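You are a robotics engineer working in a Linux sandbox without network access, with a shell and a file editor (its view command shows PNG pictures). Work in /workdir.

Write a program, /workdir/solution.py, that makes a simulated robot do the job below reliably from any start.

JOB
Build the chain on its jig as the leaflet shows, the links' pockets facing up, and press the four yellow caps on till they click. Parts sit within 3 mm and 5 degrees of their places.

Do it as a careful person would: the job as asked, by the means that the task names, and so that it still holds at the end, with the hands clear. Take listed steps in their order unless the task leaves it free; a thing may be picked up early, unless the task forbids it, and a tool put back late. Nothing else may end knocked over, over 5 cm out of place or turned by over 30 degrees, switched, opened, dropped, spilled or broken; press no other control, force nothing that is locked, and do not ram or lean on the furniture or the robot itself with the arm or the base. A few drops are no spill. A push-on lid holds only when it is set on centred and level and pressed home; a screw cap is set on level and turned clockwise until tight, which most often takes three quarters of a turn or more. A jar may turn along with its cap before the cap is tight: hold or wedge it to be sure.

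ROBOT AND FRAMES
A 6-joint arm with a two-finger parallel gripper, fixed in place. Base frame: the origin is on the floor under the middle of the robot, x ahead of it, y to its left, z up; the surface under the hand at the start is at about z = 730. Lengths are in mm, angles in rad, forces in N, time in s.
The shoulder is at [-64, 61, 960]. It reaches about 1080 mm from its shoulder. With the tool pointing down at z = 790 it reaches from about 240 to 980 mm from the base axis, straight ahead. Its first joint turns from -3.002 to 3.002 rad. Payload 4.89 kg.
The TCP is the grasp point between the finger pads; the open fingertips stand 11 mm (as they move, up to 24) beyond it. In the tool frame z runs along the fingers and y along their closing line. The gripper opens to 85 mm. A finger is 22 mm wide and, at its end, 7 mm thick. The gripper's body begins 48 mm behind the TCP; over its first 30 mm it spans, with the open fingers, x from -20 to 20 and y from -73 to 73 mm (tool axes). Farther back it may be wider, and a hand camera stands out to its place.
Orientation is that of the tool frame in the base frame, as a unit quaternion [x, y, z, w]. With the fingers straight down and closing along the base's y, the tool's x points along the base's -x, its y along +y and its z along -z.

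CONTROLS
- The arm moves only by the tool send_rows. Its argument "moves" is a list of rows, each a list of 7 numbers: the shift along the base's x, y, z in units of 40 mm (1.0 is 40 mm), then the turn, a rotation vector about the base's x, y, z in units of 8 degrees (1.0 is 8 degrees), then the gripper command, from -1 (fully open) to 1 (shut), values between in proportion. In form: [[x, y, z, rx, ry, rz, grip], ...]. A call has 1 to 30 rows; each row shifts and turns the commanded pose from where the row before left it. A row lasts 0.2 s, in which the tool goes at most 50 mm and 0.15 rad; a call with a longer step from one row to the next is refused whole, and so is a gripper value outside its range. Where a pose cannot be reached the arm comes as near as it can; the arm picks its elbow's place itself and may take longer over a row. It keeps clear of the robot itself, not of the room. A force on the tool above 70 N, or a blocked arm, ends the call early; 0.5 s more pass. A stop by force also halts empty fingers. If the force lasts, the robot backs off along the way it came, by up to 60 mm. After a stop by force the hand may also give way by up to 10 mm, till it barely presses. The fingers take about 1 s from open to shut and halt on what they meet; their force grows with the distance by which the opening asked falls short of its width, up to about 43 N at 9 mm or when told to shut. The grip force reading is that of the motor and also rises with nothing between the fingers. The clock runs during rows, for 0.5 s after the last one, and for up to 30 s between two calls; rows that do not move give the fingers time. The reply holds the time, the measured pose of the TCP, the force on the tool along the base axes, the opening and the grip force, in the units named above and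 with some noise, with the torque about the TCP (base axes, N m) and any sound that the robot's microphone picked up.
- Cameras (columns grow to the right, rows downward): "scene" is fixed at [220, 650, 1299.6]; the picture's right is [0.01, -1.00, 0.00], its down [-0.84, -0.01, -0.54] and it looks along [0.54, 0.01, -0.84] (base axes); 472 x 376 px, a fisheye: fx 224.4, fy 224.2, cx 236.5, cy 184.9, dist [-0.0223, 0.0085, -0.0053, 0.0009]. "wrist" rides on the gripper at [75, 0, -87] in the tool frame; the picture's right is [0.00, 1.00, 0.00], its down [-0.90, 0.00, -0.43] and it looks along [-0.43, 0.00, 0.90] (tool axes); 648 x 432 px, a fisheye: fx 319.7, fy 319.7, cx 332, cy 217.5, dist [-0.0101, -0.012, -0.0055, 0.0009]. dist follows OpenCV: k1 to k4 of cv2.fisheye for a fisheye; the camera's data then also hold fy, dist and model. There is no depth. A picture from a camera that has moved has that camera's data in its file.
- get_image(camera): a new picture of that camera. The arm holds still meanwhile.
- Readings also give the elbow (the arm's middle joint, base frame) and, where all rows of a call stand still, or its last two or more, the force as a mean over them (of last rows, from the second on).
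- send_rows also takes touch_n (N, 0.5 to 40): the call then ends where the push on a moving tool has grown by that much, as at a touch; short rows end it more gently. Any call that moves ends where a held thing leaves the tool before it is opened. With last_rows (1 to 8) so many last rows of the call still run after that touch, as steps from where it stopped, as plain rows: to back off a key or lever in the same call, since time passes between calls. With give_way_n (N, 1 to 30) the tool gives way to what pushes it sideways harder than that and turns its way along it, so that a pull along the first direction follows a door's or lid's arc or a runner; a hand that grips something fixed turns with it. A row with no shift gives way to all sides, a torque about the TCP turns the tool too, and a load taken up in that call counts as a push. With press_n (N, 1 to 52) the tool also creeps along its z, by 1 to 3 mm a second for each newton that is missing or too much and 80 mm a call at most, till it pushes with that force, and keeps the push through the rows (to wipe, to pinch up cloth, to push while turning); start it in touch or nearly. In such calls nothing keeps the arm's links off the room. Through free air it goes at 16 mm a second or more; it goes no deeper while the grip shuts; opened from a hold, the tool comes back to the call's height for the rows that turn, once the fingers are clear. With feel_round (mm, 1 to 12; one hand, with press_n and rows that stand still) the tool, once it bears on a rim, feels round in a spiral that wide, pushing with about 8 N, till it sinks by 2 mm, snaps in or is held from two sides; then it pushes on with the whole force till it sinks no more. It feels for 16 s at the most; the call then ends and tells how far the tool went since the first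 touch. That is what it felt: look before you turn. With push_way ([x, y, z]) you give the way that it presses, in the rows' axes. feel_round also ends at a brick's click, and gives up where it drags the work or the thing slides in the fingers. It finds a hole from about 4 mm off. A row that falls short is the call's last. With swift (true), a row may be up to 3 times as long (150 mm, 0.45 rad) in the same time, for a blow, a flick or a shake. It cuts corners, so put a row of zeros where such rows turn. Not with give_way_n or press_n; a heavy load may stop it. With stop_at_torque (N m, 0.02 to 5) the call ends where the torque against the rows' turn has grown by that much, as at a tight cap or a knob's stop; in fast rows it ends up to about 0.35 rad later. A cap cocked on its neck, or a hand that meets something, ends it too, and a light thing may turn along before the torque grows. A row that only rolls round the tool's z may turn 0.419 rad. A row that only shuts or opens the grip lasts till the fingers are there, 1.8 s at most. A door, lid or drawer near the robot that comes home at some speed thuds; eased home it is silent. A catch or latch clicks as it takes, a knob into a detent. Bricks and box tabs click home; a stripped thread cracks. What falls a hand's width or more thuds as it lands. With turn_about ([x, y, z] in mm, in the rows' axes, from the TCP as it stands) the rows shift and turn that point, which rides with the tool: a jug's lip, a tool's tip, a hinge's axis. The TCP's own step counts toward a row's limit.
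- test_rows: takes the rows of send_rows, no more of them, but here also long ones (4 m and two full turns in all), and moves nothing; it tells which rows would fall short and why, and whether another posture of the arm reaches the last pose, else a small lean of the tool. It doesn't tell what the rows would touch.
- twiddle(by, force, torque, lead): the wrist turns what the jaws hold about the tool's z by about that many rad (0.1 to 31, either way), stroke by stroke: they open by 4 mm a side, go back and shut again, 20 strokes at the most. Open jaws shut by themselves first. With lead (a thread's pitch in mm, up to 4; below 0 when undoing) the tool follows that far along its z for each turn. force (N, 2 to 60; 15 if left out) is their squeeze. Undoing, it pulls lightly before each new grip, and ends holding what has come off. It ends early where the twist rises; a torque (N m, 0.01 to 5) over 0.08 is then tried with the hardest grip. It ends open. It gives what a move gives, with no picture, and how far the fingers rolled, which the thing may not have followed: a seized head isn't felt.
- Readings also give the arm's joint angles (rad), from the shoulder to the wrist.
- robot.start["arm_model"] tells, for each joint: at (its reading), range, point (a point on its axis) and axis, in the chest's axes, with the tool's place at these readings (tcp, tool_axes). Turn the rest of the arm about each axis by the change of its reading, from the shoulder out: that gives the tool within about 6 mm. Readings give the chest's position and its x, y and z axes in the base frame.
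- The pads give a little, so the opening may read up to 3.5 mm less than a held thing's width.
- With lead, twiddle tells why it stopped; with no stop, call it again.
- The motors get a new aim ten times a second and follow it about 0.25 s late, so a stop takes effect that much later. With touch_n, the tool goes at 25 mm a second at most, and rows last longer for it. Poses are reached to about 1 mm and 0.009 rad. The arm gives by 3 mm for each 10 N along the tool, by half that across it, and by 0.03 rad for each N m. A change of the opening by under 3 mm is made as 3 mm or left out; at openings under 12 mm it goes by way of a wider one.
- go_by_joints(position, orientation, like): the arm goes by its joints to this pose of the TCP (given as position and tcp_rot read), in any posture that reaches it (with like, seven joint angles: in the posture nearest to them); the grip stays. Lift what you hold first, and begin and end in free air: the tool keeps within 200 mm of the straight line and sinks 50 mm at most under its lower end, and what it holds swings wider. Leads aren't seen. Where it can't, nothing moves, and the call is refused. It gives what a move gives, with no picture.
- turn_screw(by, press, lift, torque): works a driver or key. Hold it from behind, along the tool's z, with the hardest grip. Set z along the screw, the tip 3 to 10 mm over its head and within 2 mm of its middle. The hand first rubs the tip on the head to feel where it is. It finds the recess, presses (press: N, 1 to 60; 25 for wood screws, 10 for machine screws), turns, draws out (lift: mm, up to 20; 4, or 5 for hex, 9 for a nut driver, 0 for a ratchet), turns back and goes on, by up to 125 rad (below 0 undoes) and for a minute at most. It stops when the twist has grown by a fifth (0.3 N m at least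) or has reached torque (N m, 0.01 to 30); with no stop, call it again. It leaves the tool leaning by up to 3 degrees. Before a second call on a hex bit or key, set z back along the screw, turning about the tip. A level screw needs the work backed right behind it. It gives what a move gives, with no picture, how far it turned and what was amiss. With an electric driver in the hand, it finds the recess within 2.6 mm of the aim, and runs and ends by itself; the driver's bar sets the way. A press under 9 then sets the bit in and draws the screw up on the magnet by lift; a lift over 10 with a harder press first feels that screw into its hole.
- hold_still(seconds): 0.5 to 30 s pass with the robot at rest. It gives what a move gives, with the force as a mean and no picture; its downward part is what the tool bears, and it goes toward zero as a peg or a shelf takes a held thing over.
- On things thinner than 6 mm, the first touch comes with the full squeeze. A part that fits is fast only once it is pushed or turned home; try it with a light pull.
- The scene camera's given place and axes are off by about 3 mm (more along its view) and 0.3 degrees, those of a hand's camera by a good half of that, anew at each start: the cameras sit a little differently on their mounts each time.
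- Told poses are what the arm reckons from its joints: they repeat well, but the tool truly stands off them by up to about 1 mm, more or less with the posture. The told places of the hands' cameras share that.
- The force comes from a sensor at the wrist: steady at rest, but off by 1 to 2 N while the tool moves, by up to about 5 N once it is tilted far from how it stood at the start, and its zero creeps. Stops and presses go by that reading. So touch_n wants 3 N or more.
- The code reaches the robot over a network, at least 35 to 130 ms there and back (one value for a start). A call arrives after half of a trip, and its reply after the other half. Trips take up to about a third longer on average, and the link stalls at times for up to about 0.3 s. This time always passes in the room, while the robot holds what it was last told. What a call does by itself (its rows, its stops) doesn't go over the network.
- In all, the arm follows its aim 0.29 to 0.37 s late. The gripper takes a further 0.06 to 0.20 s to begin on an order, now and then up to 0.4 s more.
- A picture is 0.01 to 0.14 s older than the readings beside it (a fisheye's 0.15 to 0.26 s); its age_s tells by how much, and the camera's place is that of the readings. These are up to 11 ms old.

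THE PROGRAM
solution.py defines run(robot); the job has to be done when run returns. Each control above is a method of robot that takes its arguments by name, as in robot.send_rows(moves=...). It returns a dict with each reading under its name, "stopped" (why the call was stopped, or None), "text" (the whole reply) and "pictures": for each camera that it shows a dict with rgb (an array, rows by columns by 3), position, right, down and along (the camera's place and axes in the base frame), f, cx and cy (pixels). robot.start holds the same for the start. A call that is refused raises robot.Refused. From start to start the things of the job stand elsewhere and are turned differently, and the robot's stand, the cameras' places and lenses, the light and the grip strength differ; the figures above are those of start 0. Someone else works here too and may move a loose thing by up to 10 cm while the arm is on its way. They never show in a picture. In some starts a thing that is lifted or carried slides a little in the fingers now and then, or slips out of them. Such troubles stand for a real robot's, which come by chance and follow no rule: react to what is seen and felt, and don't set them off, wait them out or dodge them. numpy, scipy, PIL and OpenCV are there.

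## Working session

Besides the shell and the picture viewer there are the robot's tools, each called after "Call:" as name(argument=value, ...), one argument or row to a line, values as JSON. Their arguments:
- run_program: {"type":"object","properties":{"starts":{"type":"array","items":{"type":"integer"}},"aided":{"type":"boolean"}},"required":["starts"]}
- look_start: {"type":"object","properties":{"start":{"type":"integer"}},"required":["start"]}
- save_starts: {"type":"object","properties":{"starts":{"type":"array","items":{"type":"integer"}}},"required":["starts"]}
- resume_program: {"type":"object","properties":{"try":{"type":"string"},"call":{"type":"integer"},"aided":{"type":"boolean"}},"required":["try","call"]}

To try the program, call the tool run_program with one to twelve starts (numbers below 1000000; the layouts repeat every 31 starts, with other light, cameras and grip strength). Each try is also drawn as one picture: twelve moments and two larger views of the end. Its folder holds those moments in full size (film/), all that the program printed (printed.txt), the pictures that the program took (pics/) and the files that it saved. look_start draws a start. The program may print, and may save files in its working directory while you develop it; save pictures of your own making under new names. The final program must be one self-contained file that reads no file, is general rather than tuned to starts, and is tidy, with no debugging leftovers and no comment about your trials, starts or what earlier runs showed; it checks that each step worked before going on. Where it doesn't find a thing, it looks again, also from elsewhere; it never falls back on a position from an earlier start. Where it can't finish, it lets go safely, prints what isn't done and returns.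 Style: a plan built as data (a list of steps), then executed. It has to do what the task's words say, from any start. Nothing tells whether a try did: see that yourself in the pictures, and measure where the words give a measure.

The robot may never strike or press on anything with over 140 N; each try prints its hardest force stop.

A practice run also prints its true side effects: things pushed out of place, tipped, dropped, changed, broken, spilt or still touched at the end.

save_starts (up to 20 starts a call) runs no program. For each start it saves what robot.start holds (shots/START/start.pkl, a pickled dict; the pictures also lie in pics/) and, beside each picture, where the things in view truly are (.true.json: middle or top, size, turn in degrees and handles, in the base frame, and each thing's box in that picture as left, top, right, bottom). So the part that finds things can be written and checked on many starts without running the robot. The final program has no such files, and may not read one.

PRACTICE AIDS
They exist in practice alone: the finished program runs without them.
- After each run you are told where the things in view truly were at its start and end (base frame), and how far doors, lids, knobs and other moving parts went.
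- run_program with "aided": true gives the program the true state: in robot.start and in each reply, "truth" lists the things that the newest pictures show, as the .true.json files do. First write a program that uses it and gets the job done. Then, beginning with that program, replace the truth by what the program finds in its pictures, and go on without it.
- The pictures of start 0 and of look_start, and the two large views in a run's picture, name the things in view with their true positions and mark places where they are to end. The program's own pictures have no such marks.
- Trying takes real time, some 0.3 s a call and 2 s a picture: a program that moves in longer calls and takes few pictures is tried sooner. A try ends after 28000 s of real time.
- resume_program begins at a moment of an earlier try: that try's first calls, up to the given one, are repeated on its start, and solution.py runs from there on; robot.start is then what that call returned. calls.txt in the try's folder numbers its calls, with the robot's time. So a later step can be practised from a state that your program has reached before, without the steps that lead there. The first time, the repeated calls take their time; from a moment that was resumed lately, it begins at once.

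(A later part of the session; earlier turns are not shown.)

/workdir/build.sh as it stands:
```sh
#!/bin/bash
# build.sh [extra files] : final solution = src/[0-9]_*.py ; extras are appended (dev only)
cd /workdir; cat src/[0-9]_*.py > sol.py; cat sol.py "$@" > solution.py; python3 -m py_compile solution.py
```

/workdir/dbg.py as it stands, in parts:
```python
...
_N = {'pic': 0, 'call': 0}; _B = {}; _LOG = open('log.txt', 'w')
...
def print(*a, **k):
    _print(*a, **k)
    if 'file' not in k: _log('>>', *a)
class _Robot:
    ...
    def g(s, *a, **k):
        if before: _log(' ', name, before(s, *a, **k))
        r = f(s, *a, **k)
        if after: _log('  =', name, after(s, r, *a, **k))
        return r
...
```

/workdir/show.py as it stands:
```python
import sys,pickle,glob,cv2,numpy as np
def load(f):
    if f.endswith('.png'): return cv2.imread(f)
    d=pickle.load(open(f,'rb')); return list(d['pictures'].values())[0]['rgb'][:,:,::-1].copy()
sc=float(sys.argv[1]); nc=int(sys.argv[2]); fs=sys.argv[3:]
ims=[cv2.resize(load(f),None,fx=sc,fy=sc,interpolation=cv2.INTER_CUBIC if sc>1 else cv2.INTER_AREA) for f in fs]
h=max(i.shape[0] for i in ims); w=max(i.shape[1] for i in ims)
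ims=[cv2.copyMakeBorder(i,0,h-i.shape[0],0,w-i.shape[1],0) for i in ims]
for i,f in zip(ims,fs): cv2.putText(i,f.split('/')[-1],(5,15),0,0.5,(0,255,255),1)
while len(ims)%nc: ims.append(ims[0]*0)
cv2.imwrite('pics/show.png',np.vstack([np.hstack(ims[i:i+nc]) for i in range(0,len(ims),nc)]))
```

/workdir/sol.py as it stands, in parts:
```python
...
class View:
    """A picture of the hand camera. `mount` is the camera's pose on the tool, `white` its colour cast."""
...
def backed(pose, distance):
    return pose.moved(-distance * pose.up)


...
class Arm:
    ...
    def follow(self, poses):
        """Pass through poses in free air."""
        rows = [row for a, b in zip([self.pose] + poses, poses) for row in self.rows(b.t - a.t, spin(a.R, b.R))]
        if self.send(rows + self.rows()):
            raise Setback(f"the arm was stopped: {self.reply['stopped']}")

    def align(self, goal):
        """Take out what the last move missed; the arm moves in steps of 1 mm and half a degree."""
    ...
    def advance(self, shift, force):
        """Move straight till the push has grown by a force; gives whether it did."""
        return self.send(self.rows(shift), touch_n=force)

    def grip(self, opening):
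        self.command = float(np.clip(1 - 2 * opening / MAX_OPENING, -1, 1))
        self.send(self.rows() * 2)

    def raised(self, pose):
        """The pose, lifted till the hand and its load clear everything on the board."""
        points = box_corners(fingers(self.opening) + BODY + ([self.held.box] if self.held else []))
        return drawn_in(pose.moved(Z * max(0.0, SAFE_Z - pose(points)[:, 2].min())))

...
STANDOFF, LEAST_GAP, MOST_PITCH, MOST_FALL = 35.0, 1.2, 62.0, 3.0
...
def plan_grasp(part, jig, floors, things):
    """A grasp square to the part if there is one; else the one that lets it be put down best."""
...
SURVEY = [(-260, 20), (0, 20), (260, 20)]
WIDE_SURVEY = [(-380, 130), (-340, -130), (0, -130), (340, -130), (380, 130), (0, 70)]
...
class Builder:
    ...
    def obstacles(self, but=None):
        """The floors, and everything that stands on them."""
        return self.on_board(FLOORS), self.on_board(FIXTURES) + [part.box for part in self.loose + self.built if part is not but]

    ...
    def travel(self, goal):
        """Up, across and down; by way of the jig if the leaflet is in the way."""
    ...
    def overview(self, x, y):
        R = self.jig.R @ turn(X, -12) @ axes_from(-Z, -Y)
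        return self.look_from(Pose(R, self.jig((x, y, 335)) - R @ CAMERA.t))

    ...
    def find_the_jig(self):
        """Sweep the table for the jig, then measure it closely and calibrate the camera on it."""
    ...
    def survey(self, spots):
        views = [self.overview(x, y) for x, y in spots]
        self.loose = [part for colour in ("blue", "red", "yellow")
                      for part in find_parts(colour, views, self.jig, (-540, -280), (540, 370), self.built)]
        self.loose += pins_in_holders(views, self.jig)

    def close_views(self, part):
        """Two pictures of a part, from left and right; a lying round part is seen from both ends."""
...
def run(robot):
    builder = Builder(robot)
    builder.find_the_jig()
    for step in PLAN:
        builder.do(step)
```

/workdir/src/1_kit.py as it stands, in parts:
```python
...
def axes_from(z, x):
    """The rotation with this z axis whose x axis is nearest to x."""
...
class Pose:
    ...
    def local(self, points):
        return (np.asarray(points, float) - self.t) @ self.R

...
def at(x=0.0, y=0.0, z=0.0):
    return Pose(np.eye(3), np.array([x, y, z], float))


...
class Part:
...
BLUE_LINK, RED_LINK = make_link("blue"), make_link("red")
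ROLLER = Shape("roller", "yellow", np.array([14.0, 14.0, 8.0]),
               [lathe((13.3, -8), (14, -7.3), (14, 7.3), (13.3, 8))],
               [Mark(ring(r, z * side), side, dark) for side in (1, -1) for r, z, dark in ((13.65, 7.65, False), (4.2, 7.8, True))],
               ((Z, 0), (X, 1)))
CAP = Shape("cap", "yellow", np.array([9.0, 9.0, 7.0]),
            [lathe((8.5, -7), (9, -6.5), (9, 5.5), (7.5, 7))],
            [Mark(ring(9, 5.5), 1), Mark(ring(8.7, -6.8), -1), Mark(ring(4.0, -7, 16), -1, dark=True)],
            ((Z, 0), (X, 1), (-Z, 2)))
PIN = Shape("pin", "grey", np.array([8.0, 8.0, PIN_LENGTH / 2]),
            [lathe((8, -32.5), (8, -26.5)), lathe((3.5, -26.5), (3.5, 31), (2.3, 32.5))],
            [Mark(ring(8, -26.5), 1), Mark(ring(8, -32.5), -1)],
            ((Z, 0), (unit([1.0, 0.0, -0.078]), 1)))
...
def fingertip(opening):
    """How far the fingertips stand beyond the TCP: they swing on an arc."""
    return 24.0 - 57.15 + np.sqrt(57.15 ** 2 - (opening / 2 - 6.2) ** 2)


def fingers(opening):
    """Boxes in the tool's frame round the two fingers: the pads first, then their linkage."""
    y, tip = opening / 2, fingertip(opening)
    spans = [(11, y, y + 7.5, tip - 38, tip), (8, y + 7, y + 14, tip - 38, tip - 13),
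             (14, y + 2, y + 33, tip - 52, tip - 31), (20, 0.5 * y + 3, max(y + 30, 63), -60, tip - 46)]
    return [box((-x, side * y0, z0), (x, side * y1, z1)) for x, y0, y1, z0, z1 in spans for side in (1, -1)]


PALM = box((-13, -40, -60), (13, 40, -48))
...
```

```bash
cd /workdir; ls runs/009_start2 | head -3; grep -v '^      c' runs/009_start2/log.txt | cut -c1-200 | head -150
```

```text
calls.txt
film
film.png
      keys {"joints allow a turn about the tool's z of": [2.094, -3.84], 'mean force': [0.17, 0.13, 0.06]}
      keys {"joints allow a turn about the tool's z of": [2.094, -3.84]}
      keys {"joints allow a turn about the tool's z of": [2.967, -2.967]}
      keys {"joints allow a turn about the tool's z of": [3.142, -2.793]}
      keys {"joints allow a turn about the tool's z of": [4.712, -1.222]}
      keys {"joints allow a turn about the tool's z of": [3.142, -2.793]}
      keys {"joints allow a turn about the tool's z of": [1.745, -4.363]}
      keys {"joints allow a turn about the tool's z of": [1.571, -4.363]}
  = find_the_jig [532.8 504.7 765.9] yaw -44.98 mount [ 1.7  0.6 -2.9] white [np.float32(-6.0), np.float32(-8.0)]
  do ===== pin 1 into its socket real 20
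      keys {"joints allow a turn about the tool's z of": [1.571, -4.363], 'mean force': [0.8, -0.28, -0.05]}
      keys {"joints allow a turn about the tool's z of": [2.793, -3.142]}
      keys {"joints allow a turn about the tool's z of": [3.142, -2.793]}
      keys {"joints allow a turn about the tool's z of": [3.491, -2.618]}
  = survey 15 blue link[-372.8  114.4  -16. ]T0 blue link[-74.6 172.6 -16. ]T0 blue link[ 70.7 144.5 -16. ]T0 blue link[228.7  72.3 -16. ]T0 red link[-277.4  190.8  -16. ]T0 roller[-393.7  -61.   -16.
  measure pin[200.7 -25.1   8.5]T0
      keys {"joints allow a turn about the tool's z of": [3.665, -2.443]}
      keys {"joints allow a turn about the tool's z of": [3.491, -2.618]}
  = measure True pin[199.8 -24.8   8.5]T0
  pick pitch 0 roll 19 open 21 tool [199.8 -24.8  36.4] held [ 0.  -0.  27.9] pitch -0.0 roll 0.0 rest None
      keys {"joints allow a turn about the tool's z of": [2.618, -3.316]}
      keys {"joints allow a turn about the tool's z of": [2.618, -3.316], 'mean force': [0.69, 0.76, 0.42]}
      keys {"joints allow a turn about the tool's z of": [2.618, -3.316]}
      keys {"joints allow a turn about the tool's z of": [2.618, -3.316]}
      keys {"joints allow a turn about the tool's z of": [2.618, -3.316]}
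      keys {"joints allow a turn about the tool's z of": [2.618, -3.316], 'mean force': [1.08, 0.52, 0.52]}
  = pick [-0.2 -0.  27.4] pitch -0.0 roll 0.0
      keys {"joints allow a turn about the tool's z of": [1.396, -4.538]}
  = inspect 0.6657747344190642 [-1.  -0.  27.3] pitch 0.0 roll 0.0
      keys {"joints allow a turn about the tool's z of": [1.396, -4.538]}
      keys {"joints allow a turn about the tool's z of": [1.396, -4.538], 'stopped in row 1': "the force on the tool changed by as much as was asked; the commanded pose now lies on the row's line, as 
  let_go pin[-101.5    0.    24.3]T0
      keys {"joints allow a turn about the tool's z of": [1.396, -4.538], 'mean force': [0.17, 0.12, 0.78]}
      keys {"joints allow a turn about the tool's z of": [1.396, -4.538]}
      keys {"joints allow a turn about the tool's z of": [1.396, -4.538]}
  = verify off [-0.1 -0.1 -0. ] sup 0.70
  do ===== pin 2 into its socket real 79
      keys {"joints allow a turn about the tool's z of": [1.396, -4.538], 'mean force': [0.5, 0.46, 0.5]}
  measure pin[-201.1  -25.1    8.5]T0
      keys {"joints allow a turn about the tool's z of": [1.396, -4.538]}
      keys {"joints allow a turn about the tool's z of": [1.396, -4.538]}
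  = measure True pin[-200.2  -25.2    8.5]T0
  pick pitch 0 roll -38 open 21 tool [-200.2  -25.2   36.4] held [ 0.   0.  27.9] pitch -0.0 roll 0.0 rest None
      keys {"joints allow a turn about the tool's z of": [3.665, -2.269]}
      keys {"joints allow a turn about the tool's z of": [3.665, -2.269], 'mean force': [1.03, 0.19, 0.21]}
      keys {"joints allow a turn about the tool's z of": [3.665, -2.269]}
      keys {"joints allow a turn about the tool's z of": [3.665, -2.269]}
      keys {"joints allow a turn about the tool's z of": [3.665, -2.269]}
      keys {"joints allow a turn about the tool's z of": [3.665, -2.269]}
      keys {"joints allow a turn about the tool's z of": [3.665, -2.269], 'mean force': [0.23, 0.03, 1.51]}
  = pick [-0.3 -0.  28.1] pitch -0.0 roll 0.0
      keys {"joints allow a turn about the tool's z of": [1.571, -4.538]}
  = inspect 0.6643637691606362 [-1.   0.1 28. ] pitch 0.1 roll 0.1
      keys {"joints allow a turn about the tool's z of": [1.571, -4.363]}
      keys {"joints allow a turn about the tool's z of": [1.571, -4.363]}
      keys {"joints allow a turn about the tool's z of": [1.571, -4.363]}
      keys {"joints allow a turn about the tool's z of": [1.571, -4.363], 'stopped in row 1': "the force on the tool changed by as much as was asked; the commanded pose now lies on the row's line, as 
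  let_go pin[-33.8  -0.3  24.4]T0
      keys {"joints allow a turn about the tool's z of": [1.571, -4.363], 'mean force': [0.83, 0.73, 0.86]}
      keys {"joints allow a turn about the tool's z of": [1.571, -4.363]}
      keys {"joints allow a turn about the tool's z of": [1.571, -4.363]}
  = verify off [-0.1 -0.4 -0. ] sup 0.71
  do ===== pin 3 into its socket real 113
      keys {"joints allow a turn about the tool's z of": [1.571, -4.363], 'mean force': [-0.81, 0.87, 0.47]}
  measure pin[-255.7  -25.4    8.5]T0
      keys {"joints allow a turn about the tool's z of": [1.396, -4.538]}
      keys {"joints allow a turn about the tool's z of": [1.396, -4.538]}
  = measure True pin[-255.2  -24.8    8.5]T0
  pick pitch 0 roll -3 open 21 tool [-255.2  -24.8   36.4] held [ 0.  -0.  27.9] pitch -0.0 roll -0.0 rest None
      keys {"joints allow a turn about the tool's z of": [2.967, -2.967]}
      keys {"joints allow a turn about the tool's z of": [2.967, -2.967], 'mean force': [0.78, 1.47, 0.21]}
      keys {"joints allow a turn about the tool's z of": [2.967, -2.967]}
      keys {"joints allow a turn about the tool's z of": [2.967, -2.967]}
      keys {"joints allow a turn about the tool's z of": [2.967, -2.967]}
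      keys {"joints allow a turn about the tool's z of": [2.967, -2.967]}
      keys {"joints allow a turn about the tool's z of": [2.967, -2.967]}
      keys {"joints allow a turn about the tool's z of": [2.967, -2.967]}
      keys {"joints allow a turn about the tool's z of": [2.967, -2.967], 'mean force': [0.32, 0.25, 0.99]}
  = pick [-0.4  0.  27.4] pitch -0.0 roll -0.0
      keys {"joints allow a turn about the tool's z of": [1.571, -4.363]}
  = inspect 0.7177944641373741 [-0.  -0.  27.4] pitch 0.1 roll 0.0
      keys {"joints allow a turn about the tool's z of": [1.571, -4.363]}
      keys {"joints allow a turn about the tool's z of": [1.571, -4.363]}
      keys {"joints allow a turn about the tool's z of": [1.571, -4.363]}
      keys {"joints allow a turn about the tool's z of": [1.571, -4.363]}
      keys {"joints allow a turn about the tool's z of": [1.571, -4.363]}
      keys {"joints allow a turn about the tool's z of": [1.571, -4.363], 'stopped in row 1': "the force on the tool changed by as much as was asked; the commanded pose now lies on the row's line, as 
  let_go pin[34.3  0.1 24.4]T0
      keys {"joints allow a turn about the tool's z of": [1.571, -4.363], 'mean force': [0.4, -0.02, 1.0]}
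      keys {"joints allow a turn about the tool's z of": [1.571, -4.363]}
      keys {"joints allow a turn about the tool's z of": [1.571, -4.363]}
  = verify off [-0.1  0.3 -0. ] sup 0.68
  do ===== pin 4 into its socket real 149
      keys {"joints allow a turn about the tool's z of": [1.571, -4.363], 'mean force': [0.09, 0.79, 0.3]}
  measure pin[256.  -25.    8.5]T0
      keys {"joints allow a turn about the tool's z of": [1.396, -4.538]}
      keys {"joints allow a turn about the tool's z of": [1.396, -4.538]}
  = measure True pin[255.  -25.1   8.5]T0
  pick pitch 0 roll -0 open 21 tool [255.  -25.1  36.4] held [ 0.  -0.  27.9] pitch 0.0 roll -0.0 rest None
      keys {"joints allow a turn about the tool's z of": [2.967, -2.967]}
      keys {"joints allow a turn about the tool's z of": [2.967, -2.967], 'mean force': [1.0, 0.44, 0.44]}
      keys {"joints allow a turn about the tool's z of": [2.967, -2.967]}
      keys {"joints allow a turn about the tool's z of": [2.967, -2.967]}
      keys {"joints allow a turn about the tool's z of": [2.967, -2.967]}
      keys {"joints allow a turn about the tool's z of": [2.967, -2.967], 'mean force': [0.43, 1.37, 0.15]}
  = pick [ 0.2  0.  27.2] pitch 0.0 roll -0.0
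      keys {"joints allow a turn about the tool's z of": [1.745, -4.363]}
  = inspect 0.7109890928160066 [-0.4 -0.1 27. ] pitch -0.0 roll -0.0
      keys {"joints allow a turn about the tool's z of": [1.745, -4.189]}
      keys {"joints allow a turn about the tool's z of": [1.745, -4.189], 'stopped in row 1': "the force on the tool changed by as much as was asked; the commanded pose now lies on the row's line, as 
  let_go pin[102.4  -0.3  24.6]T0
      keys {"joints allow a turn about the tool's z of": [1.745, -4.189], 'mean force': [1.32, -0.43, 0.14]}
      keys {"joints allow a turn about the tool's z of": [1.745, -4.189]}
      keys {"joints allow a turn about the tool's z of": [1.745, -4.189]}
  = verify off [ 0.5 -0.3  0. ] sup 0.69
  do ===== lower blue link onto pins 1 and 2 real 174
      keys {"joints allow a turn about the tool's z of": [1.745, -4.189], 'mean force': [0.52, 0.88, 0.23]}
  measure blue link[ 70.7 144.5 -16. ]T0
      keys {"joints allow a turn about the tool's z of": [1.92, -4.014]}
      keys {"joints allow a turn about the tool's z of": [1.92, -4.014]}
  = measure True blue link[ 71.  144.4 -16. ]T0
  pick pitch 0 roll -12 open 46 tool [ 71.  144.4   1.2] held [ 0.  -0.  17.2] pitch 0.0 roll -0.0 rest None
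      keys {"joints allow a turn about the tool's z of": [3.142, -2.793]}
      keys {"joints allow a turn about the tool's z of": [3.142, -2.793], 'mean force': [0.82, 0.63, 0.09]}
      keys {"joints allow a turn about the tool's z of": [3.142, -2.793]}
      keys {"joints allow a turn about the tool's z of": [3.142, -2.793]}
      keys {"joints allow a turn about the tool's z of": [3.142, -2.793]}
      keys {"joints allow a turn about the tool's z of": [3.142, -2.793]}
      keys {"joints allow a turn about the tool's z of": [3.142, -2.793]}
      keys {"joints allow a turn about the tool's z of": [3.142, -2.793], 'mean force': [0.45, 1.61, 1.19]}
      keys {"joints allow a turn about the tool's z of": [3.142, -2.793], 'mean force': [0.46, 1.61, 1.19]}
>> lower blue link onto pins 1 and 2: the fingers missed the blue link
      keys {"joints allow a turn about the tool's z of": [3.142, -2.793], 'mean force': [0.45, 1.58, 1.21]}
      keys {"joints allow a turn about the tool's z of": [3.142, -2.793]}
      keys {"joints allow a turn about the tool's z of": [3.142, -2.793], 'mean force': [0.75, 0.13, -0.18]}
      keys {"joints allow a turn about the tool's z of": [3.142, -2.793], 'mean force': [0.74, 0.12, -0.19]}
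      keys {"joints allow a turn about the tool's z of": [2.793, -3.142]}
      keys {"joints allow a turn about the tool's z of": [3.142, -2.793]}
      keys {"joints allow a turn about the tool's z of": [3.491, -2.618]}
  = survey 11 blue link[-373.2  114.4  -16. ]T0 blue link[-74.7 172.8 -16. ]T0 blue link[  9.7 167.4 -16. ]T0 blue link[229.1  72.5 -16. ]T0 red link[-277.8  190.7  -16. ]T0 roller[-394.1  -61.2  -16.
  measure blue link[  9.7 167.4 -16. ]T0
      keys {"joints allow a turn about the tool's z of": [3.491, -2.443]}
      keys {"joints allow a turn about the tool's z of": [3.491, -2.618]}
  = measure True blue link[ 10.1 166.6 -16. ]T0
  pick pitch 0 roll -3 open 46 tool [ 10.5 170.6   4.2] held [ 4.   0.  20.2] pitch 0.0 roll -0.0 rest None
      keys {"joints allow a turn about the tool's z of": [2.967, -2.967]}
      keys {"joints allow a turn about the tool's z of": [2.967, -2.967], 'mean force': [0.76, 0.06, 0.72]}
      keys {"joints allow a turn about the tool's z of": [2.967, -2.967]}
      keys {"joints allow a turn about the tool's z of": [2.967, -2.967]}
      keys {"joints allow a turn about the tool's z of": [2.967, -2.967]}
```

View /workdir/runs/009_start2/film.png

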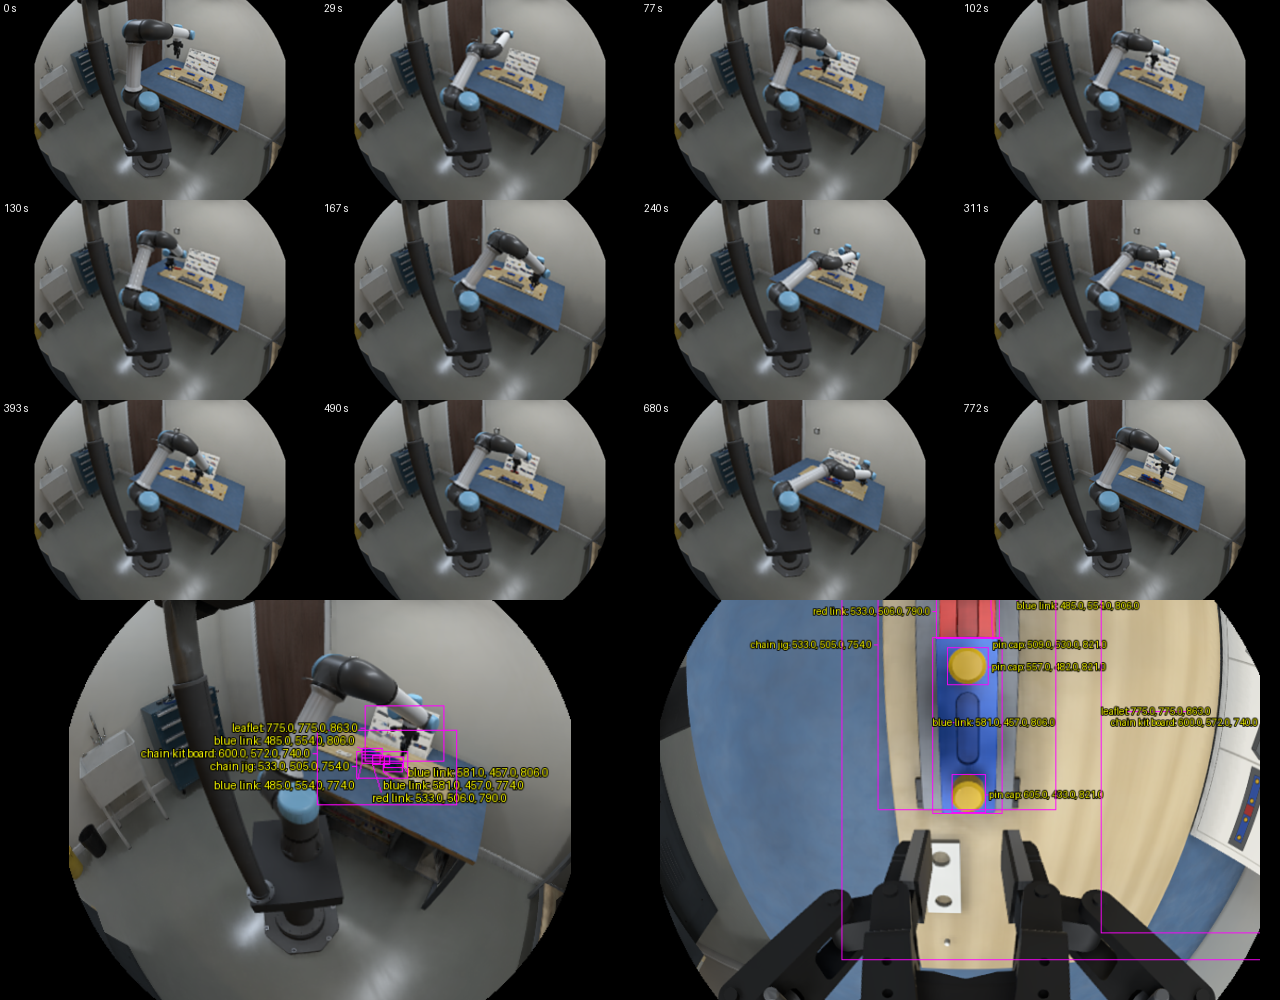

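```bash
cd /workdir && L=runs/009_start2/log.txt; sed -i '/^        if set(r) - set(s.start)/d' dbg.py; grep -v '^      keys' $L > /tmp/l.txt; grep -n -B7 -A3 'slipped' /tmp/l.txt | cut -c1-330 | sed 's/joints allow a turn[^]]*]//'; echo; grep -A40 'cap onto pin 1' /tmp/l.txt | sed 's/joints allow a turn[^]]*]//' | cut -c1-330 | tail -16; grep 'press_n' /tmp/l.txt | sed 's/joints allow a turn[^]]*]//'| cut -c1-330; grep -E '= (inspect|verify)|let_go|END' /tmp/l.txt | tail -35 | cut -c1-100
```

```text
186-      c143 t248 n3 d[ -0.6  -0.1 -48.3]  -> [ 10.1 170.6  38.9] w46.3 F[1.0, 0.3, 1.0] 
187-      c144 t249 n2 d[0. 0. 0.]  -> [ 10.2 170.5  39.1] w46.3 F[0.5, 0.6, 1.2] 
188-      c145 t250 n2 d[0. 0. 0.]  -> [ 10.2 170.5  39.1] w46.3 F[-0.3, 0.6, 0.8] 
189-      c146 t253 n1 d[  0.3  -0.1 -34.9] {'touch_n': 6} -> [ 10.5 170.6   7.1] w46.3 F[-0.4, 0.3, 0.8] stopped in row 1: TOUCH
190-      c147 t254 n2 d[0. 0. 0.]  -> [ 10.7 170.4   7.5] w31.7 F[0.0, 0.1, 1.1] mean force: [0.04, 0.62, 1.55]
191-  = pick [ 3.9  0.  23.1] pitch 0.0 roll -0.0
192-      c148 t256 n18 d[-120.4  -14.6  100.7]  -> [  7.3 165.1 108. ] w0.0 F[1.2, 0.8, -0.1] stopped in row 5: the held thing left the tool; the commanded pose is now the measured one
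193:>> lower blue link onto pins 1 and 2: the blue link slipped out of the fingers
194-      c149 t257 n2 d[0. 0. 0.]  -> [  7.2 165.  108.1] w13.9 F[1.0, 0.5, 0.5] mean force: [1.03, 0.54, 0.43]
195-      c150 t258 n2 d[0. 0. 0.]  -> [  7.2 165.  108.1] w13.9 F[1.1, 0.3, 0.3] mean force: [1.0, 0.49, 0.41]
196-      c151 t261 n2 d[0. 0. 0.]  -> [  7.2 165.  108.1] w85.2 F[1.0, 0.7, 0.5] mean force: [0.98, 0.51, 0.43]
--
213-      c164 pic v044
214-      c165 t300 n2 d[0. 0. 0.]  -> [ 17.4 169.9  87.7] w39.6 F[0.6, 0.7, 0.1] mean force: [0.54, 0.83, 0.07]
215-      c166 t301 n3 d[ -0.4  -0.1 -51.5]  -> [ 17.4 169.5  36.1] w39.6 F[0.7, 0.3, 0.1] 
216-      c167 t304 n1 d[ -0.1   0.2 -34.9] {'touch_n': 6} -> [ 17.5 169.4   1. ] w39.6 F[0.6, 1.0, 0.8] 
217-      c168 t305 n2 d[0. 0. 0.]  -> [ 17.4 169.4   1.1] w31.7 F[0.1, 1.0, 0.6] mean force: [0.48, 1.07, 0.95]
218-  = pick [-0.2  0.  17. ] pitch -0.0 roll -0.0
219-      c169 t306 n18 d[-127.2   -6.3  101. ]  -> [ 17.3 169.6 102.6] w0.0 F[0.5, -0.3, 0.6] stopped in row 4: the held thing left the tool; the commanded pose is now the measured one
220:>> lower blue link onto pins 1 and 2: the blue link slipped out of the fingers
221-      c170 t308 n2 d[0. 0. 0.]  -> [ 17.2 169.6 102.6] w13.9 F[0.5, -0.1, 0.4] mean force: [0.59, -0.03, 0.39]
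222-      c171 t309 n2 d[0. 0. 0.]  -> [ 17.2 169.6 102.5] w13.9 F[0.7, -0.2, 0.4] mean force: [0.65, 0.01, 0.36]
223-      c172 t311 n2 d[0. 0. 0.]  -> [ 17.2 169.6 102.5] w85.2 F[0.7, 0.0, 0.4] mean force: [0.61, 0.02, 0.41]

      c344 t616 n2 d[-0.2 -0.  35. ]  -> [-103.5   -0.4   89.8] w31.2 F[0.3, -0.1, 0.5] 
      c345 t618 n4 d[ 8.4 -7.9 25.2]  -> [-92.    0.5 115.1] w31.2 F[0.5, 0.9, 0.1] 
      c346 pic v087
  = verify off [-0.6  1.1 -0.1] sup 0.95
  do ===== cap onto pin 2 real 654
      c347 t620 n2 d[0. 0. 0.]  -> [-92.1   0.5 115. ] w85.2 F[0.6, 0.9, 1.3] mean force: [0.74, 0.83, 0.84]
  measure cap[134.4 175.8 -17. ]T0
      c348 t623 n11 d[218.2 -19.6 -20. ]  -> [ 76.8 140.6  95. ] w85.2 F[-0.5, 0.5, 1.3] 
      c349 pic v088
      c350 t626 n5 d[110.9 -66.6   0. ]  -> [201.  171.7  95. ] w85.2 F[-0.1, 0.7, 0.2] 
      c351 pic v089
  = measure True cap[134.9 176.6 -15.8]T2
  pick pitch 2 roll -1 open 32 tool [134.7 177.2   3.1] held [ 0.   0.  18.9] pitch 0.0 roll 0.0 rest None
      c352 t632 n22 d[-42.5  51.8  -5.7]  -> [134.3 179.7  88.4] w85.2 F[-0.5, 0.5, 0.9] 
      c353 pic v090
      c354 t634 n2 d[0. 0. 0.]  -> [134.3 179.7  88.4] w31.7 F[-0.7, 0.6, 1.0] mean force: [-0.43, 0.46, 0.94]
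      c342 t613 n20 d[0. 0. 0.] {'press_n': 35} -> [-103.     1.4   71.4] w17.5 F[-2.2, -3.3, 34.7] mean force: [-1.77, -2.88, 31.36] heard: snap
      c362 t652 n20 d[0. 0. 0.] {'press_n': 35} -> [-33.5   1.   71.7] w18.0 F[-3.8, -3.8, 34.0] mean force: [-3.33, -3.5, 31.02] heard: snap
      c400 t727 n20 d[0. 0. 0.] {'press_n': 35} -> [32.8  0.1 71.3] w17.5 F[-1.8, -4.7, 34.9] mean force: [-1.63, -4.22, 31.95] heard: snap
      c421 t767 n20 d[0. 0. 0.] {'press_n': 35} -> [102.3   1.   71.4] w18.0 F[-3.7, -3.2, 34.8] mean force: [-3.28, -2.86, 31.25] heard: snap
  = inspect 0.8130137362104705 [-0.1 -0.1 19.6] pitch 0.0 roll -0.0
  let_go blue link[-68.3   0.2   7.9]T0
  = verify off [-0.1  0.2 -0.4] sup 0.73
  = inspect 0.8047039760985564 [-0.7 -0.1 17.2] pitch 0.5 roll 0.0
  let_go blue link[68.2 -0.   7.8]T0
  = verify off [ 0.3  0.1 -0.5] sup 0.72
  = inspect 0.6442779381229179 [-0.3 -0.  17.8] pitch -0.1 roll -0.0
  let_go roller[-101.7    0.6   23.8]T0
  = verify off [-0.1  0.9 -0.2] sup 0.67
  = inspect 0.6813989459121945 [ 0.3 -0.  18.1] pitch 2.2 roll 0.0
  let_go roller[102.4   0.4  23.3]T0
  = verify off [-0.3  0.5 -0.2] sup 0.67
  = inspect 0.7593012638400419 [-0.6  0.3 19. ] pitch 0.4 roll 0.1
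  let_go red link[-0.1  0.8 24.3]T0
  = verify off [ 0.8  0.6 -0.6] sup 0.72
  = inspect 0.8326042915998588 [ 0.3 -0.1 17.3] pitch 0.5 roll -0.0
  let_go blue link[-68.2   0.2  39.8]T0
  = verify off [-0.4  0.2 -0.5] sup 0.76
  = inspect 0.8373435363709862 [ 0.1 -0.1 18. ] pitch 0.4 roll -0.0
  let_go blue link[68.1 -0.3 39.4]T0
  = verify off [-0.4 -0.3 -0.5] sup 0.75
  = inspect 0.8574017761482153 [-1.   0.  19.3] pitch -0.1 roll 0.0
  let_go cap[-102.     1.5   52.1]T0
  = verify off [-0.6  1.1 -0.1] sup 0.95
  = inspect 0.8526734905608103 [-0.6 -0.  21.3] pitch 3.8 roll -0.0
  let_go cap[-34.2   1.1  50.3]T1
  = verify off [-0.7  0.6 -0.1] sup 0.96
  let_go cap[-239.8  119.9  -17.1]T0
  = inspect 0.7889900122988409 [-1.5 -0.  18.4] pitch 0.1 roll 0.0
  let_go cap[34.3  0.2 52.8]T0
  = verify off [-0.5  0.4 -0.1] sup 0.93
  = inspect 0.8667658269850582 [-0.5 -0.  20.4] pitch 1.3 roll 0.0
  let_go cap[102.6   1.1  51. ]T1
  = verify off [-0.5  0.7 -0.1] sup 0.93
END real 938
```

```bash
cd /workdir && sed -n '150,186p' /tmp/l.txt | grep -E 'pic|pick|miss|touch|d\[0. 0. 0.\]' | cut -c1-170; cat >> tv.py <<'E'
SHN={s.name:s for s in (BLUE_LINK,RED_LINK,ROLLER,CAP,PIN)}
def LD(run,n):
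    """dev pickle -> View with .jig .held .loose .built"""
    d=pickle.load(open(glob.glob(f'runs/{run}*/v{n:03d}.pkl')[0],'rb'))
    v=View(d['pictures']['wrist'],d['pose'][0],[PALM]+([] if d['held'] else fingers(d['w'])),Pose(*d['mount']),d['white']); v.rgb=d['pictures']['wrist']['rgb']
    mk=lambda x:Part(SHN[x[0]],Pose(x[1],x[2]))
    v.jig=d['jig'] and Pose(*d['jig']); v.held=d['held'] and mk(d['held']); v.loose=[mk(x) for x in d['loose']]; v.built=[mk(x) for x in d['built']]
    return v
E
cat > sv.py <<'E'
# sv.py RUN scale ncol n1 n2 ... -> pics/show.png
import sys,glob,subprocess
fs=[glob.glob(f'runs/{sys.argv[1]}*/v{int(n):03d}.pkl')[0] for n in sys.argv[4:]]
subprocess.run(['python3','show.py',sys.argv[2],sys.argv[3]]+fs)
E
python3 sv.py 009 0.75 3 32 38 44 57 86 87
```

```text
      c115 pic v031
  pick pitch 0 roll -12 open 46 tool [ 71.  144.4   1.2] held [ 0.  -0.  17.2] pitch 0.0 roll -0.0 rest None
      c117 pic v032
      c118 t196 n2 d[0. 0. 0.]  -> [ 71.3 144.   88.3] w46.3 F[0.9, 0.7, 0.0] mean force: [0.82, 0.63, 0.09]
      c123 t203 n1 d[  0.5  -0.2 -35.5] {'touch_n': 6} -> [ 71.  144.7   1.5] w46.3 F[0.3, 1.7, 1.1] 
      c124 t205 n2 d[0. 0. 0.]  -> [ 71.  144.6   1.5] w0.0 F[0.5, 1.6, 1.1] mean force: [0.45, 1.61, 1.19]
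      c125 t207 n2 d[0. 0. 0.]  -> [ 71.  144.6   1.5] w46.3 F[0.6, 1.6, 1.3] mean force: [0.46, 1.61, 1.19]
>> lower blue link onto pins 1 and 2: the fingers missed the blue link
      c126 t208 n2 d[0. 0. 0.]  -> [ 71.  144.6   1.5] w60.5 F[0.6, 1.7, 1.1] mean force: [0.45, 1.58, 1.21]
      c128 t211 n2 d[0. 0. 0.]  -> [ 71.1 144.5  95.5] w85.2 F[0.8, 0.1, -0.5] mean force: [0.75, 0.13, -0.18]
      c129 t212 n2 d[0. 0. 0.]  -> [ 71.1 144.5  95.5] w85.2 F[0.9, 0.2, -0.1] mean force: [0.74, 0.12, -0.19]
      c131 pic v033
      c133 pic v034
      c135 pic v035
      c137 pic v036
      c139 pic v037
  pick pitch 0 roll -3 open 46 tool [ 10.5 170.6   4.2] held [ 4.   0.  20.2] pitch 0.0 roll -0.0 rest None
      c141 pic v038
      c142 t247 n2 d[0. 0. 0.]  -> [ 10.8 171.1  87.5] w46.3 F[0.5, 0.0, 0.6] mean force: [0.76, 0.06, 0.72]
```

View /workdir/pics/show.png

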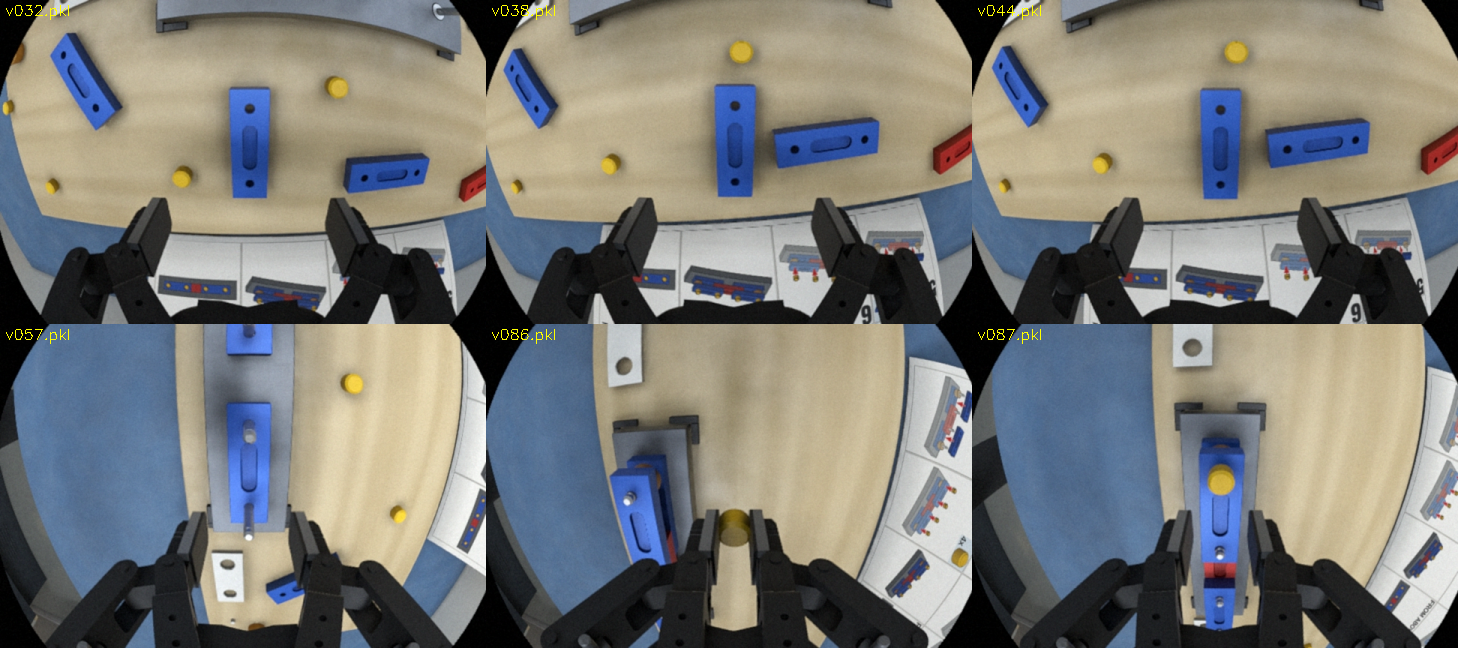

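```bash
cd /workdir && cat > x_prof.py <<'E'


def _run(robot):
    b = Builder(robot); b.find_the_jig(); a = b.arm; J = b.jig
    R = b.work.R
    for w, ds in ((46, (6.5, 8, 9.5, 11, 13, 15, 18, 22, 27)), (25, (9.5, 13, 18, 24))):
        b.travel(Pose(R, J((0, 60, 90)))); a.grip(w); out = []
        for d in ds:
            top = Pose(R, J((0, 35 + d + a.opening / 2, 30)))
            a.follow([top]); a.align(top)
            t = a.advance(-(30 + 21 - fingertip(w)) * Z, 4)
            p = J.local(a.pose.t); out.append((round(p[1] - 35 - a.opening / 2, 1), round(fingertip(w) - p[2], 1), t))
            a.follow([Pose(R, a.pose.t * [1, 1, 0] + (J.t[2] + 30) * Z)])
        print('back', w, [(float(x), float(y), t) for x, y, t in out])
    R = J.R @ axes_from(-Z, -Y); b.travel(Pose(R, J((0, 60, 90)))); a.grip(32); out = []
    for d in (10, 12, 13.5, 16):
        top = Pose(R, J((0, 35 + d, 30)))
        a.follow([top]); a.align(top)
        t = a.advance(-(30 + 21 - fingertip(32)) * Z, 4)
        p = J.local(a.pose.t); out.append((float(round(p[1] - 35, 1)), float(round(fingertip(32) - p[2], 1)), t))
        a.follow([Pose(R, a.pose.t * [1, 1, 0] + (J.t[2] + 30) * Z)])
    print('side', out)
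E
./build.sh dbg.py x_prof.py
```

```text
(no output)
```

Call:
run_program(
  starts=[9],
)

```text
start 9: the program ran to its end; ended at 123 s after 87 calls; force stops 0; side effects: none; picture: runs/010_start9/film.png
truly, at the start (base frame, mm): chain pin middle [374.0, 629.0, 775.0], turned -45.0 degrees; chain pin middle [335.0, 668.0, 775.0], turned -45.0 degrees; chain pin middle [657.0, 346.0, 775.0], turned -45.0 degrees; chain pin middle [696.0, 307.0, 775.0], turned -45.0 degrees; blue link middle [406.0, 759.0, 750.0], turned -45.0 degrees; blue link middle [788.0, 378.0, 750.0], turned -45.0 degrees; blue link middle [651.0, 567.0, 750.0], turned 160.0 degrees; blue link middle [520.0, 690.0, 750.0], turned 116.0 degrees; red link middle [289.0, 820.0, 750.0], turned 108.0 degrees; bronze roller middle [402.0, 469.0, 738.0], turned 48.0 degrees; bronze roller middle [544.0, 379.0, 738.0], turned -137.0 degrees; pin cap middle [865.0, 388.0, 749.0], turned 95.0 degrees; pin cap middle [646.0, 677.0, 749.0], turned -121.0 degrees; pin cap middle [720.0, 444.0, 749.0], turned 137.0 degrees
truly, at the end (base frame, mm): chain pin middle [374.0, 629.0, 775.0], turned -45.0 degrees; chain pin middle [335.0, 668.0, 775.0], turned -45.0 degrees; chain pin middle [657.0, 346.0, 775.0], turned -45.0 degrees; chain pin middle [696.0, 307.0, 775.0], turned -45.0 degrees; blue link middle [406.0, 759.0, 750.0], turned -45.0 degrees; blue link middle [788.0, 378.0, 750.0], turned -45.0 degrees; blue link middle [651.0, 567.0, 750.0], turned 160.0 degrees; blue link middle [520.0, 690.0, 750.0], turned 116.0 degrees; red link middle [289.0, 820.0, 750.0], turned 108.0 degrees; bronze roller middle [402.0, 469.0, 738.0], turned 48.0 degrees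; bronze roller middle [544.0, 379.0, 738.0], turned -137.0 degrees; pin cap middle [865.0, 388.0, 749.0], turned 95.0 degrees; pin cap middle [875.0, 315.0, 749.0], turned 73.0 degrees; pin cap middle [646.0, 677.0, 749.0], turned -121.0 degrees; pin cap middle [720.0, 444.0, 749.0], turned 137.0 degrees; chain jig middle [533.0, 505.0, 754.0], turned -45.0 degrees
back 46 [(7.3, 2.6, True), (8.4, 5.7, True), (9.7, 6.0, True), (11.0, 6.3, True), (13.5, 17.3, True), (15.3, 21.4, False), (18.4, 20.4, False), (21.8, 20.0, False), (27.6, 20.6, False)]
back 25 [(9.1, 5.6, True), (13.6, 21.1, False), (18.0, 21.0, False), (24.5, 21.3, False)]
side [(11.0, 21.5, False), (12.2, 21.0, False), (13.5, 20.6, False), (15.6, 22.2, False)]
```

```bash
cd /workdir && grep -B1 'press_n' /tmp/l.txt | grep touch | cut -c1-130; python3 - <<'E'
s=open('/workdir/src/1_kit.py').read()
s=s.replace('(8, y + 7, y + 14, tip - 38, tip - 13)','(11, y + 7, y + 14.5, tip - 38, tip - 5.5)').replace('(14, y + 2, y + 33, tip - 52, tip - 31)','(14, y + 2, y + 33, tip - 52, tip - 29)')
open('/workdir/src/1_kit.py','w').write(s)
E
cat > x_drop.py <<'E'


def _run(robot):
    b = Builder(robot); b.find_the_jig(); a = b.arm; J = b.jig; b.survey(SURVEY)
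    rng = np.random.default_rng(int(J.t[0] + a.white[0] * 1000) % 1000)
    pins = [p for p in b.loose if p.shape is PIN]
    oth = [p for p in b.loose if p.shape is CAP][:2] + [p for p in b.loose if p.shape is ROLLER][:1]
    for i, p in enumerate(pins + oth):
        a.grip(85); g = plan_grasp(p, J, *b.obstacles(but=p))
        if not g or g.rest: continue
        try:
            ready = backed(g.tool, STANDOFF); a.grip(g.opening); b.travel(ready); a.advance(g.tool.t - a.pose.t, 6); a.grip(0)
            b.loose.remove(p); a.held = g.held
            q = J.local(p.pose.t); xy = [q[:2], q[:2] * [0.7, 0] + [0, 40], (rng.uniform(-100, 100), 75), q[:2] + rng.uniform(-10, 10, 2)][i] if i < 4 else q[:2]
            b.travel(a.raised(Pose(a.pose.R, J((*xy, 0))))); a.held = None; a.grip(40); print('dropped', p.shape.name, np.array(xy), end='; ')
        except Setback as e: print(e); a.grip(60); a.follow([a.raised(a.pose)])
    a.grip(85); print('first survey pic', _N['pic'] + 1); T = {}
    for x, y in SURVEY + WIDE_SURVEY:
        b.overview(x, y)
        for t in _pk.load(open(f"v{_N['pic']:03d}.pkl", 'rb'))['truth']: T[t['name'], tuple(t['centre'])] = t
    _pk.dump(list(T.values()), open('truth.pk', 'wb'))
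    for t in T.values():
        if t['name'] == 'chain pin': b.close_views(Part(PIN, at(*t['centre'])))
E
./build.sh dbg.py x_drop.py
```

```text
      c341 t608 n1 d[  0.    0.  -15.8] {'touch_n': 6} -> [-102.7    0.6   74.6] w17.5 F[0.4, 0.3, 2.4] stopped in row 1: TOUCH
      c361 t647 n1 d[  0.    0.  -16.1] {'touch_n': 6} -> [-32.5   0.4  76.6] w18.0 F[0.3, 0.7, 0.8] stopped in row 1: TOUCH
      c399 t722 n1 d[  0.    0.  -16.1] {'touch_n': 6} -> [32.8 -0.1 71.9] w17.5 F[2.1, -0.3, 1.8] stopped in row 1: TOUCH
      c420 t762 n1 d[  0.    0.  -16.1] {'touch_n': 6} -> [102.5   0.3  75.8] w18.0 F[0.5, 0.1, 1.6] stopped in row 1: TOUCH
```

Call:
run_program(
  starts=[3,12,19],
  aided=true,
)

```text
start 3: the program ran to its end; ended at 198 s after 104 calls; force stops 0; side effects: none; picture: runs/011_start3/film.png
truly, at the start (base frame, mm): chain pin middle [339.0, 593.0, 775.0], turned -45.0 degrees; chain pin middle [300.0, 632.0, 775.0], turned -45.0 degrees; chain pin middle [622.0, 310.0, 775.0], turned -45.0 degrees; chain pin middle [660.0, 272.0, 775.0], turned -45.0 degrees; blue link middle [349.0, 771.0, 750.0], turned -165.0 degrees; blue link middle [849.0, 259.0, 750.0], turned 139.0 degrees; blue link middle [537.0, 684.0, 750.0], turned 127.0 degrees; blue link middle [738.0, 445.0, 750.0], turned 138.0 degrees; red link middle [446.0, 797.0, 750.0], turned -133.0 degrees; bronze roller middle [186.0, 715.0, 750.0], turned -129.0 degrees; bronze roller middle [655.0, 175.0, 738.0], turned -146.0 degrees; pin cap middle [865.0, 361.0, 749.0], turned 53.0 degrees; pin cap middle [793.0, 437.0, 749.0], turned -57.0 degrees; pin cap middle [479.0, 577.0, 749.0], turned -2.0 degrees; pin cap middle [626.0, 500.0, 749.0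], turned 104.0 degrees; chain jig middle [498.0, 470.0, 754.0], turned -45.0 degrees
truly, at the end (base frame, mm): chain pin middle [583.0, 490.0, 775.0], turned -45.0 degrees; chain pin middle [319.0, 613.0, 752.0], turned -135.0 degrees; chain pin middle [621.0, 311.0, 775.0], turned -46.0 degrees; chain pin middle [653.0, 372.0, 775.0], turned -44.0 degrees; blue link middle [349.0, 771.0, 750.0], turned -165.0 degrees; blue link middle [849.0, 259.0, 750.0], turned 139.0 degrees; blue link middle [537.0, 684.0, 750.0], turned 127.0 degrees; blue link middle [738.0, 445.0, 750.0], turned 138.0 degrees; red link middle [446.0, 797.0, 750.0], turned -133.0 degrees; bronze roller middle [186.0, 715.0, 750.0], turned -129.0 degrees; bronze roller middle [650.0, 171.0, 738.0], turned -168.0 degrees; pin cap middle [792.0, 437.0, 749.0], turned -52.0 degrees; pin cap middle [479.0, 577.0, 749.0], turned -2.0 degrees; pin cap middle [626.0, 500.0, 749.0], turned 104.0 degrees; chain kit board middle [565.0, 537.0, 740.0], turned -45.0 degrees; chain jig middle [498.0, 470.0, 754.0], turned -45.0 degrees
dropped pin [200.1 -25. ]; dropped pin [178.5  40. ]; dropped pin [45.8 75. ]; dropped pin [-260.   -26.8]; dropped cap [337.7 183. ]; dropped cap [232.6 186. ]; dropped roller [320.8 -97.2]; first survey pic 10

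start 12: the program ran to its end; ended at 189 s after 104 calls; force stops 0; side effects: none; picture: runs/011_start12/film.png
truly, at the start (base frame, mm): chain pin middle [268.0, 593.0, 775.0], turned -45.0 degrees; chain pin middle [229.0, 632.0, 775.0], turned -45.0 degrees; chain pin middle [551.0, 310.0, 775.0], turned -45.0 degrees; chain pin middle [590.0, 272.0, 775.0], turned -45.0 degrees; blue link middle [372.0, 782.0, 750.0], turned 138.0 degrees; blue link middle [698.0, 356.0, 750.0], turned -66.0 degrees; blue link middle [470.0, 688.0, 750.0], turned 151.0 degrees; blue link middle [491.0, 564.0, 750.0], turned -58.0 degrees; red link middle [281.0, 803.0, 750.0], turned -94.0 degrees; bronze roller middle [206.0, 554.0, 738.0], turned -99.0 degrees; bronze roller middle [495.0, 236.0, 738.0], turned 53.0 degrees; pin cap middle [789.0, 311.0, 749.0], turned 66.0 degrees; pin cap middle [752.0, 441.0, 749.0], turned 15.0 degrees; pin cap middle [657.0, 514.0, 749.0], turned -71.0 degrees; pin cap middle [621.0, 552.0, 749.0], turned -77.0 degrees; chain jig middle [427.0, 470.0, 754.0], turned -45.0 degrees
truly, at the end (base frame, mm): chain pin middle [506.0, 496.0, 775.0], turned -45.0 degrees; chain pin middle [551.0, 311.0, 775.0], turned -45.0 degrees; chain pin middle [581.0, 373.0, 775.0], turned -32.0 degrees; blue link middle [372.0, 782.0, 750.0], turned 138.0 degrees; blue link middle [698.0, 356.0, 750.0], turned -66.0 degrees; blue link middle [470.0, 688.0, 750.0], turned 151.0 degrees; blue link middle [491.0, 564.0, 750.0], turned -58.0 degrees; red link middle [281.0, 803.0, 750.0], turned -94.0 degrees; bronze roller middle [496.0, 235.0, 738.0], turned 69.0 degrees; pin cap middle [789.0, 311.0, 749.0], turned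 66.0 degrees; pin cap middle [752.0, 441.0, 749.0], turned 15.0 degrees; pin cap middle [656.0, 514.0, 749.0], turned -92.0 degrees; pin cap middle [622.0, 550.0, 749.0], turned -72.0 degrees; chain kit board middle [494.0, 537.0, 740.0], turned -45.0 degrees; chain jig middle [427.0, 470.0, 754.0], turned -45.0 degrees; leaflet middle [681.0, 724.0, 863.0], turned -45.0 degrees
dropped pin [201.  -25.3]; dropped pin [178.  40.]; dropped pin [36.8 75. ]; dropped pin [-250.8  -25.7]; dropped cap [131.5 194.1]; dropped cap [ 79.3 195.2]; dropped roller [ 213.6 -116.4]; first survey pic 10

start 19: the program ran to its end; ended at 193 s after 105 calls; force stops 0; side effects: none; picture: runs/011_start19/film.png
truly, at the start (base frame, mm): chain pin middle [303.0, 629.0, 775.0], turned -45.0 degrees; chain pin middle [264.0, 668.0, 775.0], turned -45.0 degrees; chain pin middle [586.0, 346.0, 775.0], turned -45.0 degrees; blue link middle [325.0, 749.0, 750.0], turned -22.0 degrees; blue link middle [851.0, 407.0, 750.0], turned -58.0 degrees; blue link middle [427.0, 673.0, 750.0], turned 180.0 degrees; blue link middle [583.0, 585.0, 750.0], turned -14.0 degrees; red link middle [288.0, 850.0, 750.0], turned 81.0 degrees; bronze roller middle [237.0, 579.0, 738.0], turned 154.0 degrees; bronze roller middle [674.0, 312.0, 750.0], turned 47.0 degrees
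truly, at the end (base frame, mm): chain pin middle [517.0, 606.0, 748.0], turned -77.0 degrees; chain pin middle [285.0, 642.0, 752.0], turned 41.0 degrees; chain pin middle [598.0, 370.0, 752.0], turned -25.0 degrees; chain pin middle [618.0, 407.0, 775.0], turned -45.0 degrees; blue link middle [325.0, 749.0, 750.0], turned -22.0 degrees; blue link middle [851.0, 407.0, 750.0], turned -58.0 degrees; blue link middle [427.0, 673.0, 750.0], turned 180.0 degrees; blue link middle [583.0, 585.0, 750.0], turned -14.0 degrees; red link middle [288.0, 850.0, 750.0], turned 81.0 degrees; bronze roller middle [674.0, 311.0, 750.0], turned 48.0 degrees; pin cap middle [796.0, 283.0, 749.0], turned -46.0 degrees; pin cap middle [738.0, 309.0, 749.0], turned 121.0 degrees; pin cap middle [683.0, 468.0, 749.0], turned 95.0 degrees; pin cap middle [651.0, 511.0, 749.0], turned 77.0 degrees; chain kit board middle [530.0, 572.0, 740.0], turned -45.0 degrees; chain jig middle [462.0, 505.0, 754.0], turned -45.0 degrees
dropped pin [201.2 -25.5]; dropped pin [178.3  40. ]; dropped pin [-53.2  75. ]; dropped pin [-263.1  -28.1]; dropped cap [127.4 137.6]; the cap slipped out of the fingers
dropped roller [286.6  13. ]; first survey pic 10
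```

```bash
cd /workdir && ls runs/011_start19/*.pkl | tail -1; python3 show.py 0.9 2 runs/011_start19/v01[012].pkl runs/011_start19/v0{19,21,23}.pkl runs/011_start12/v010.pkl runs/011_start3/v021.pkl
```

```text
runs/011_start19/v026.pkl
```

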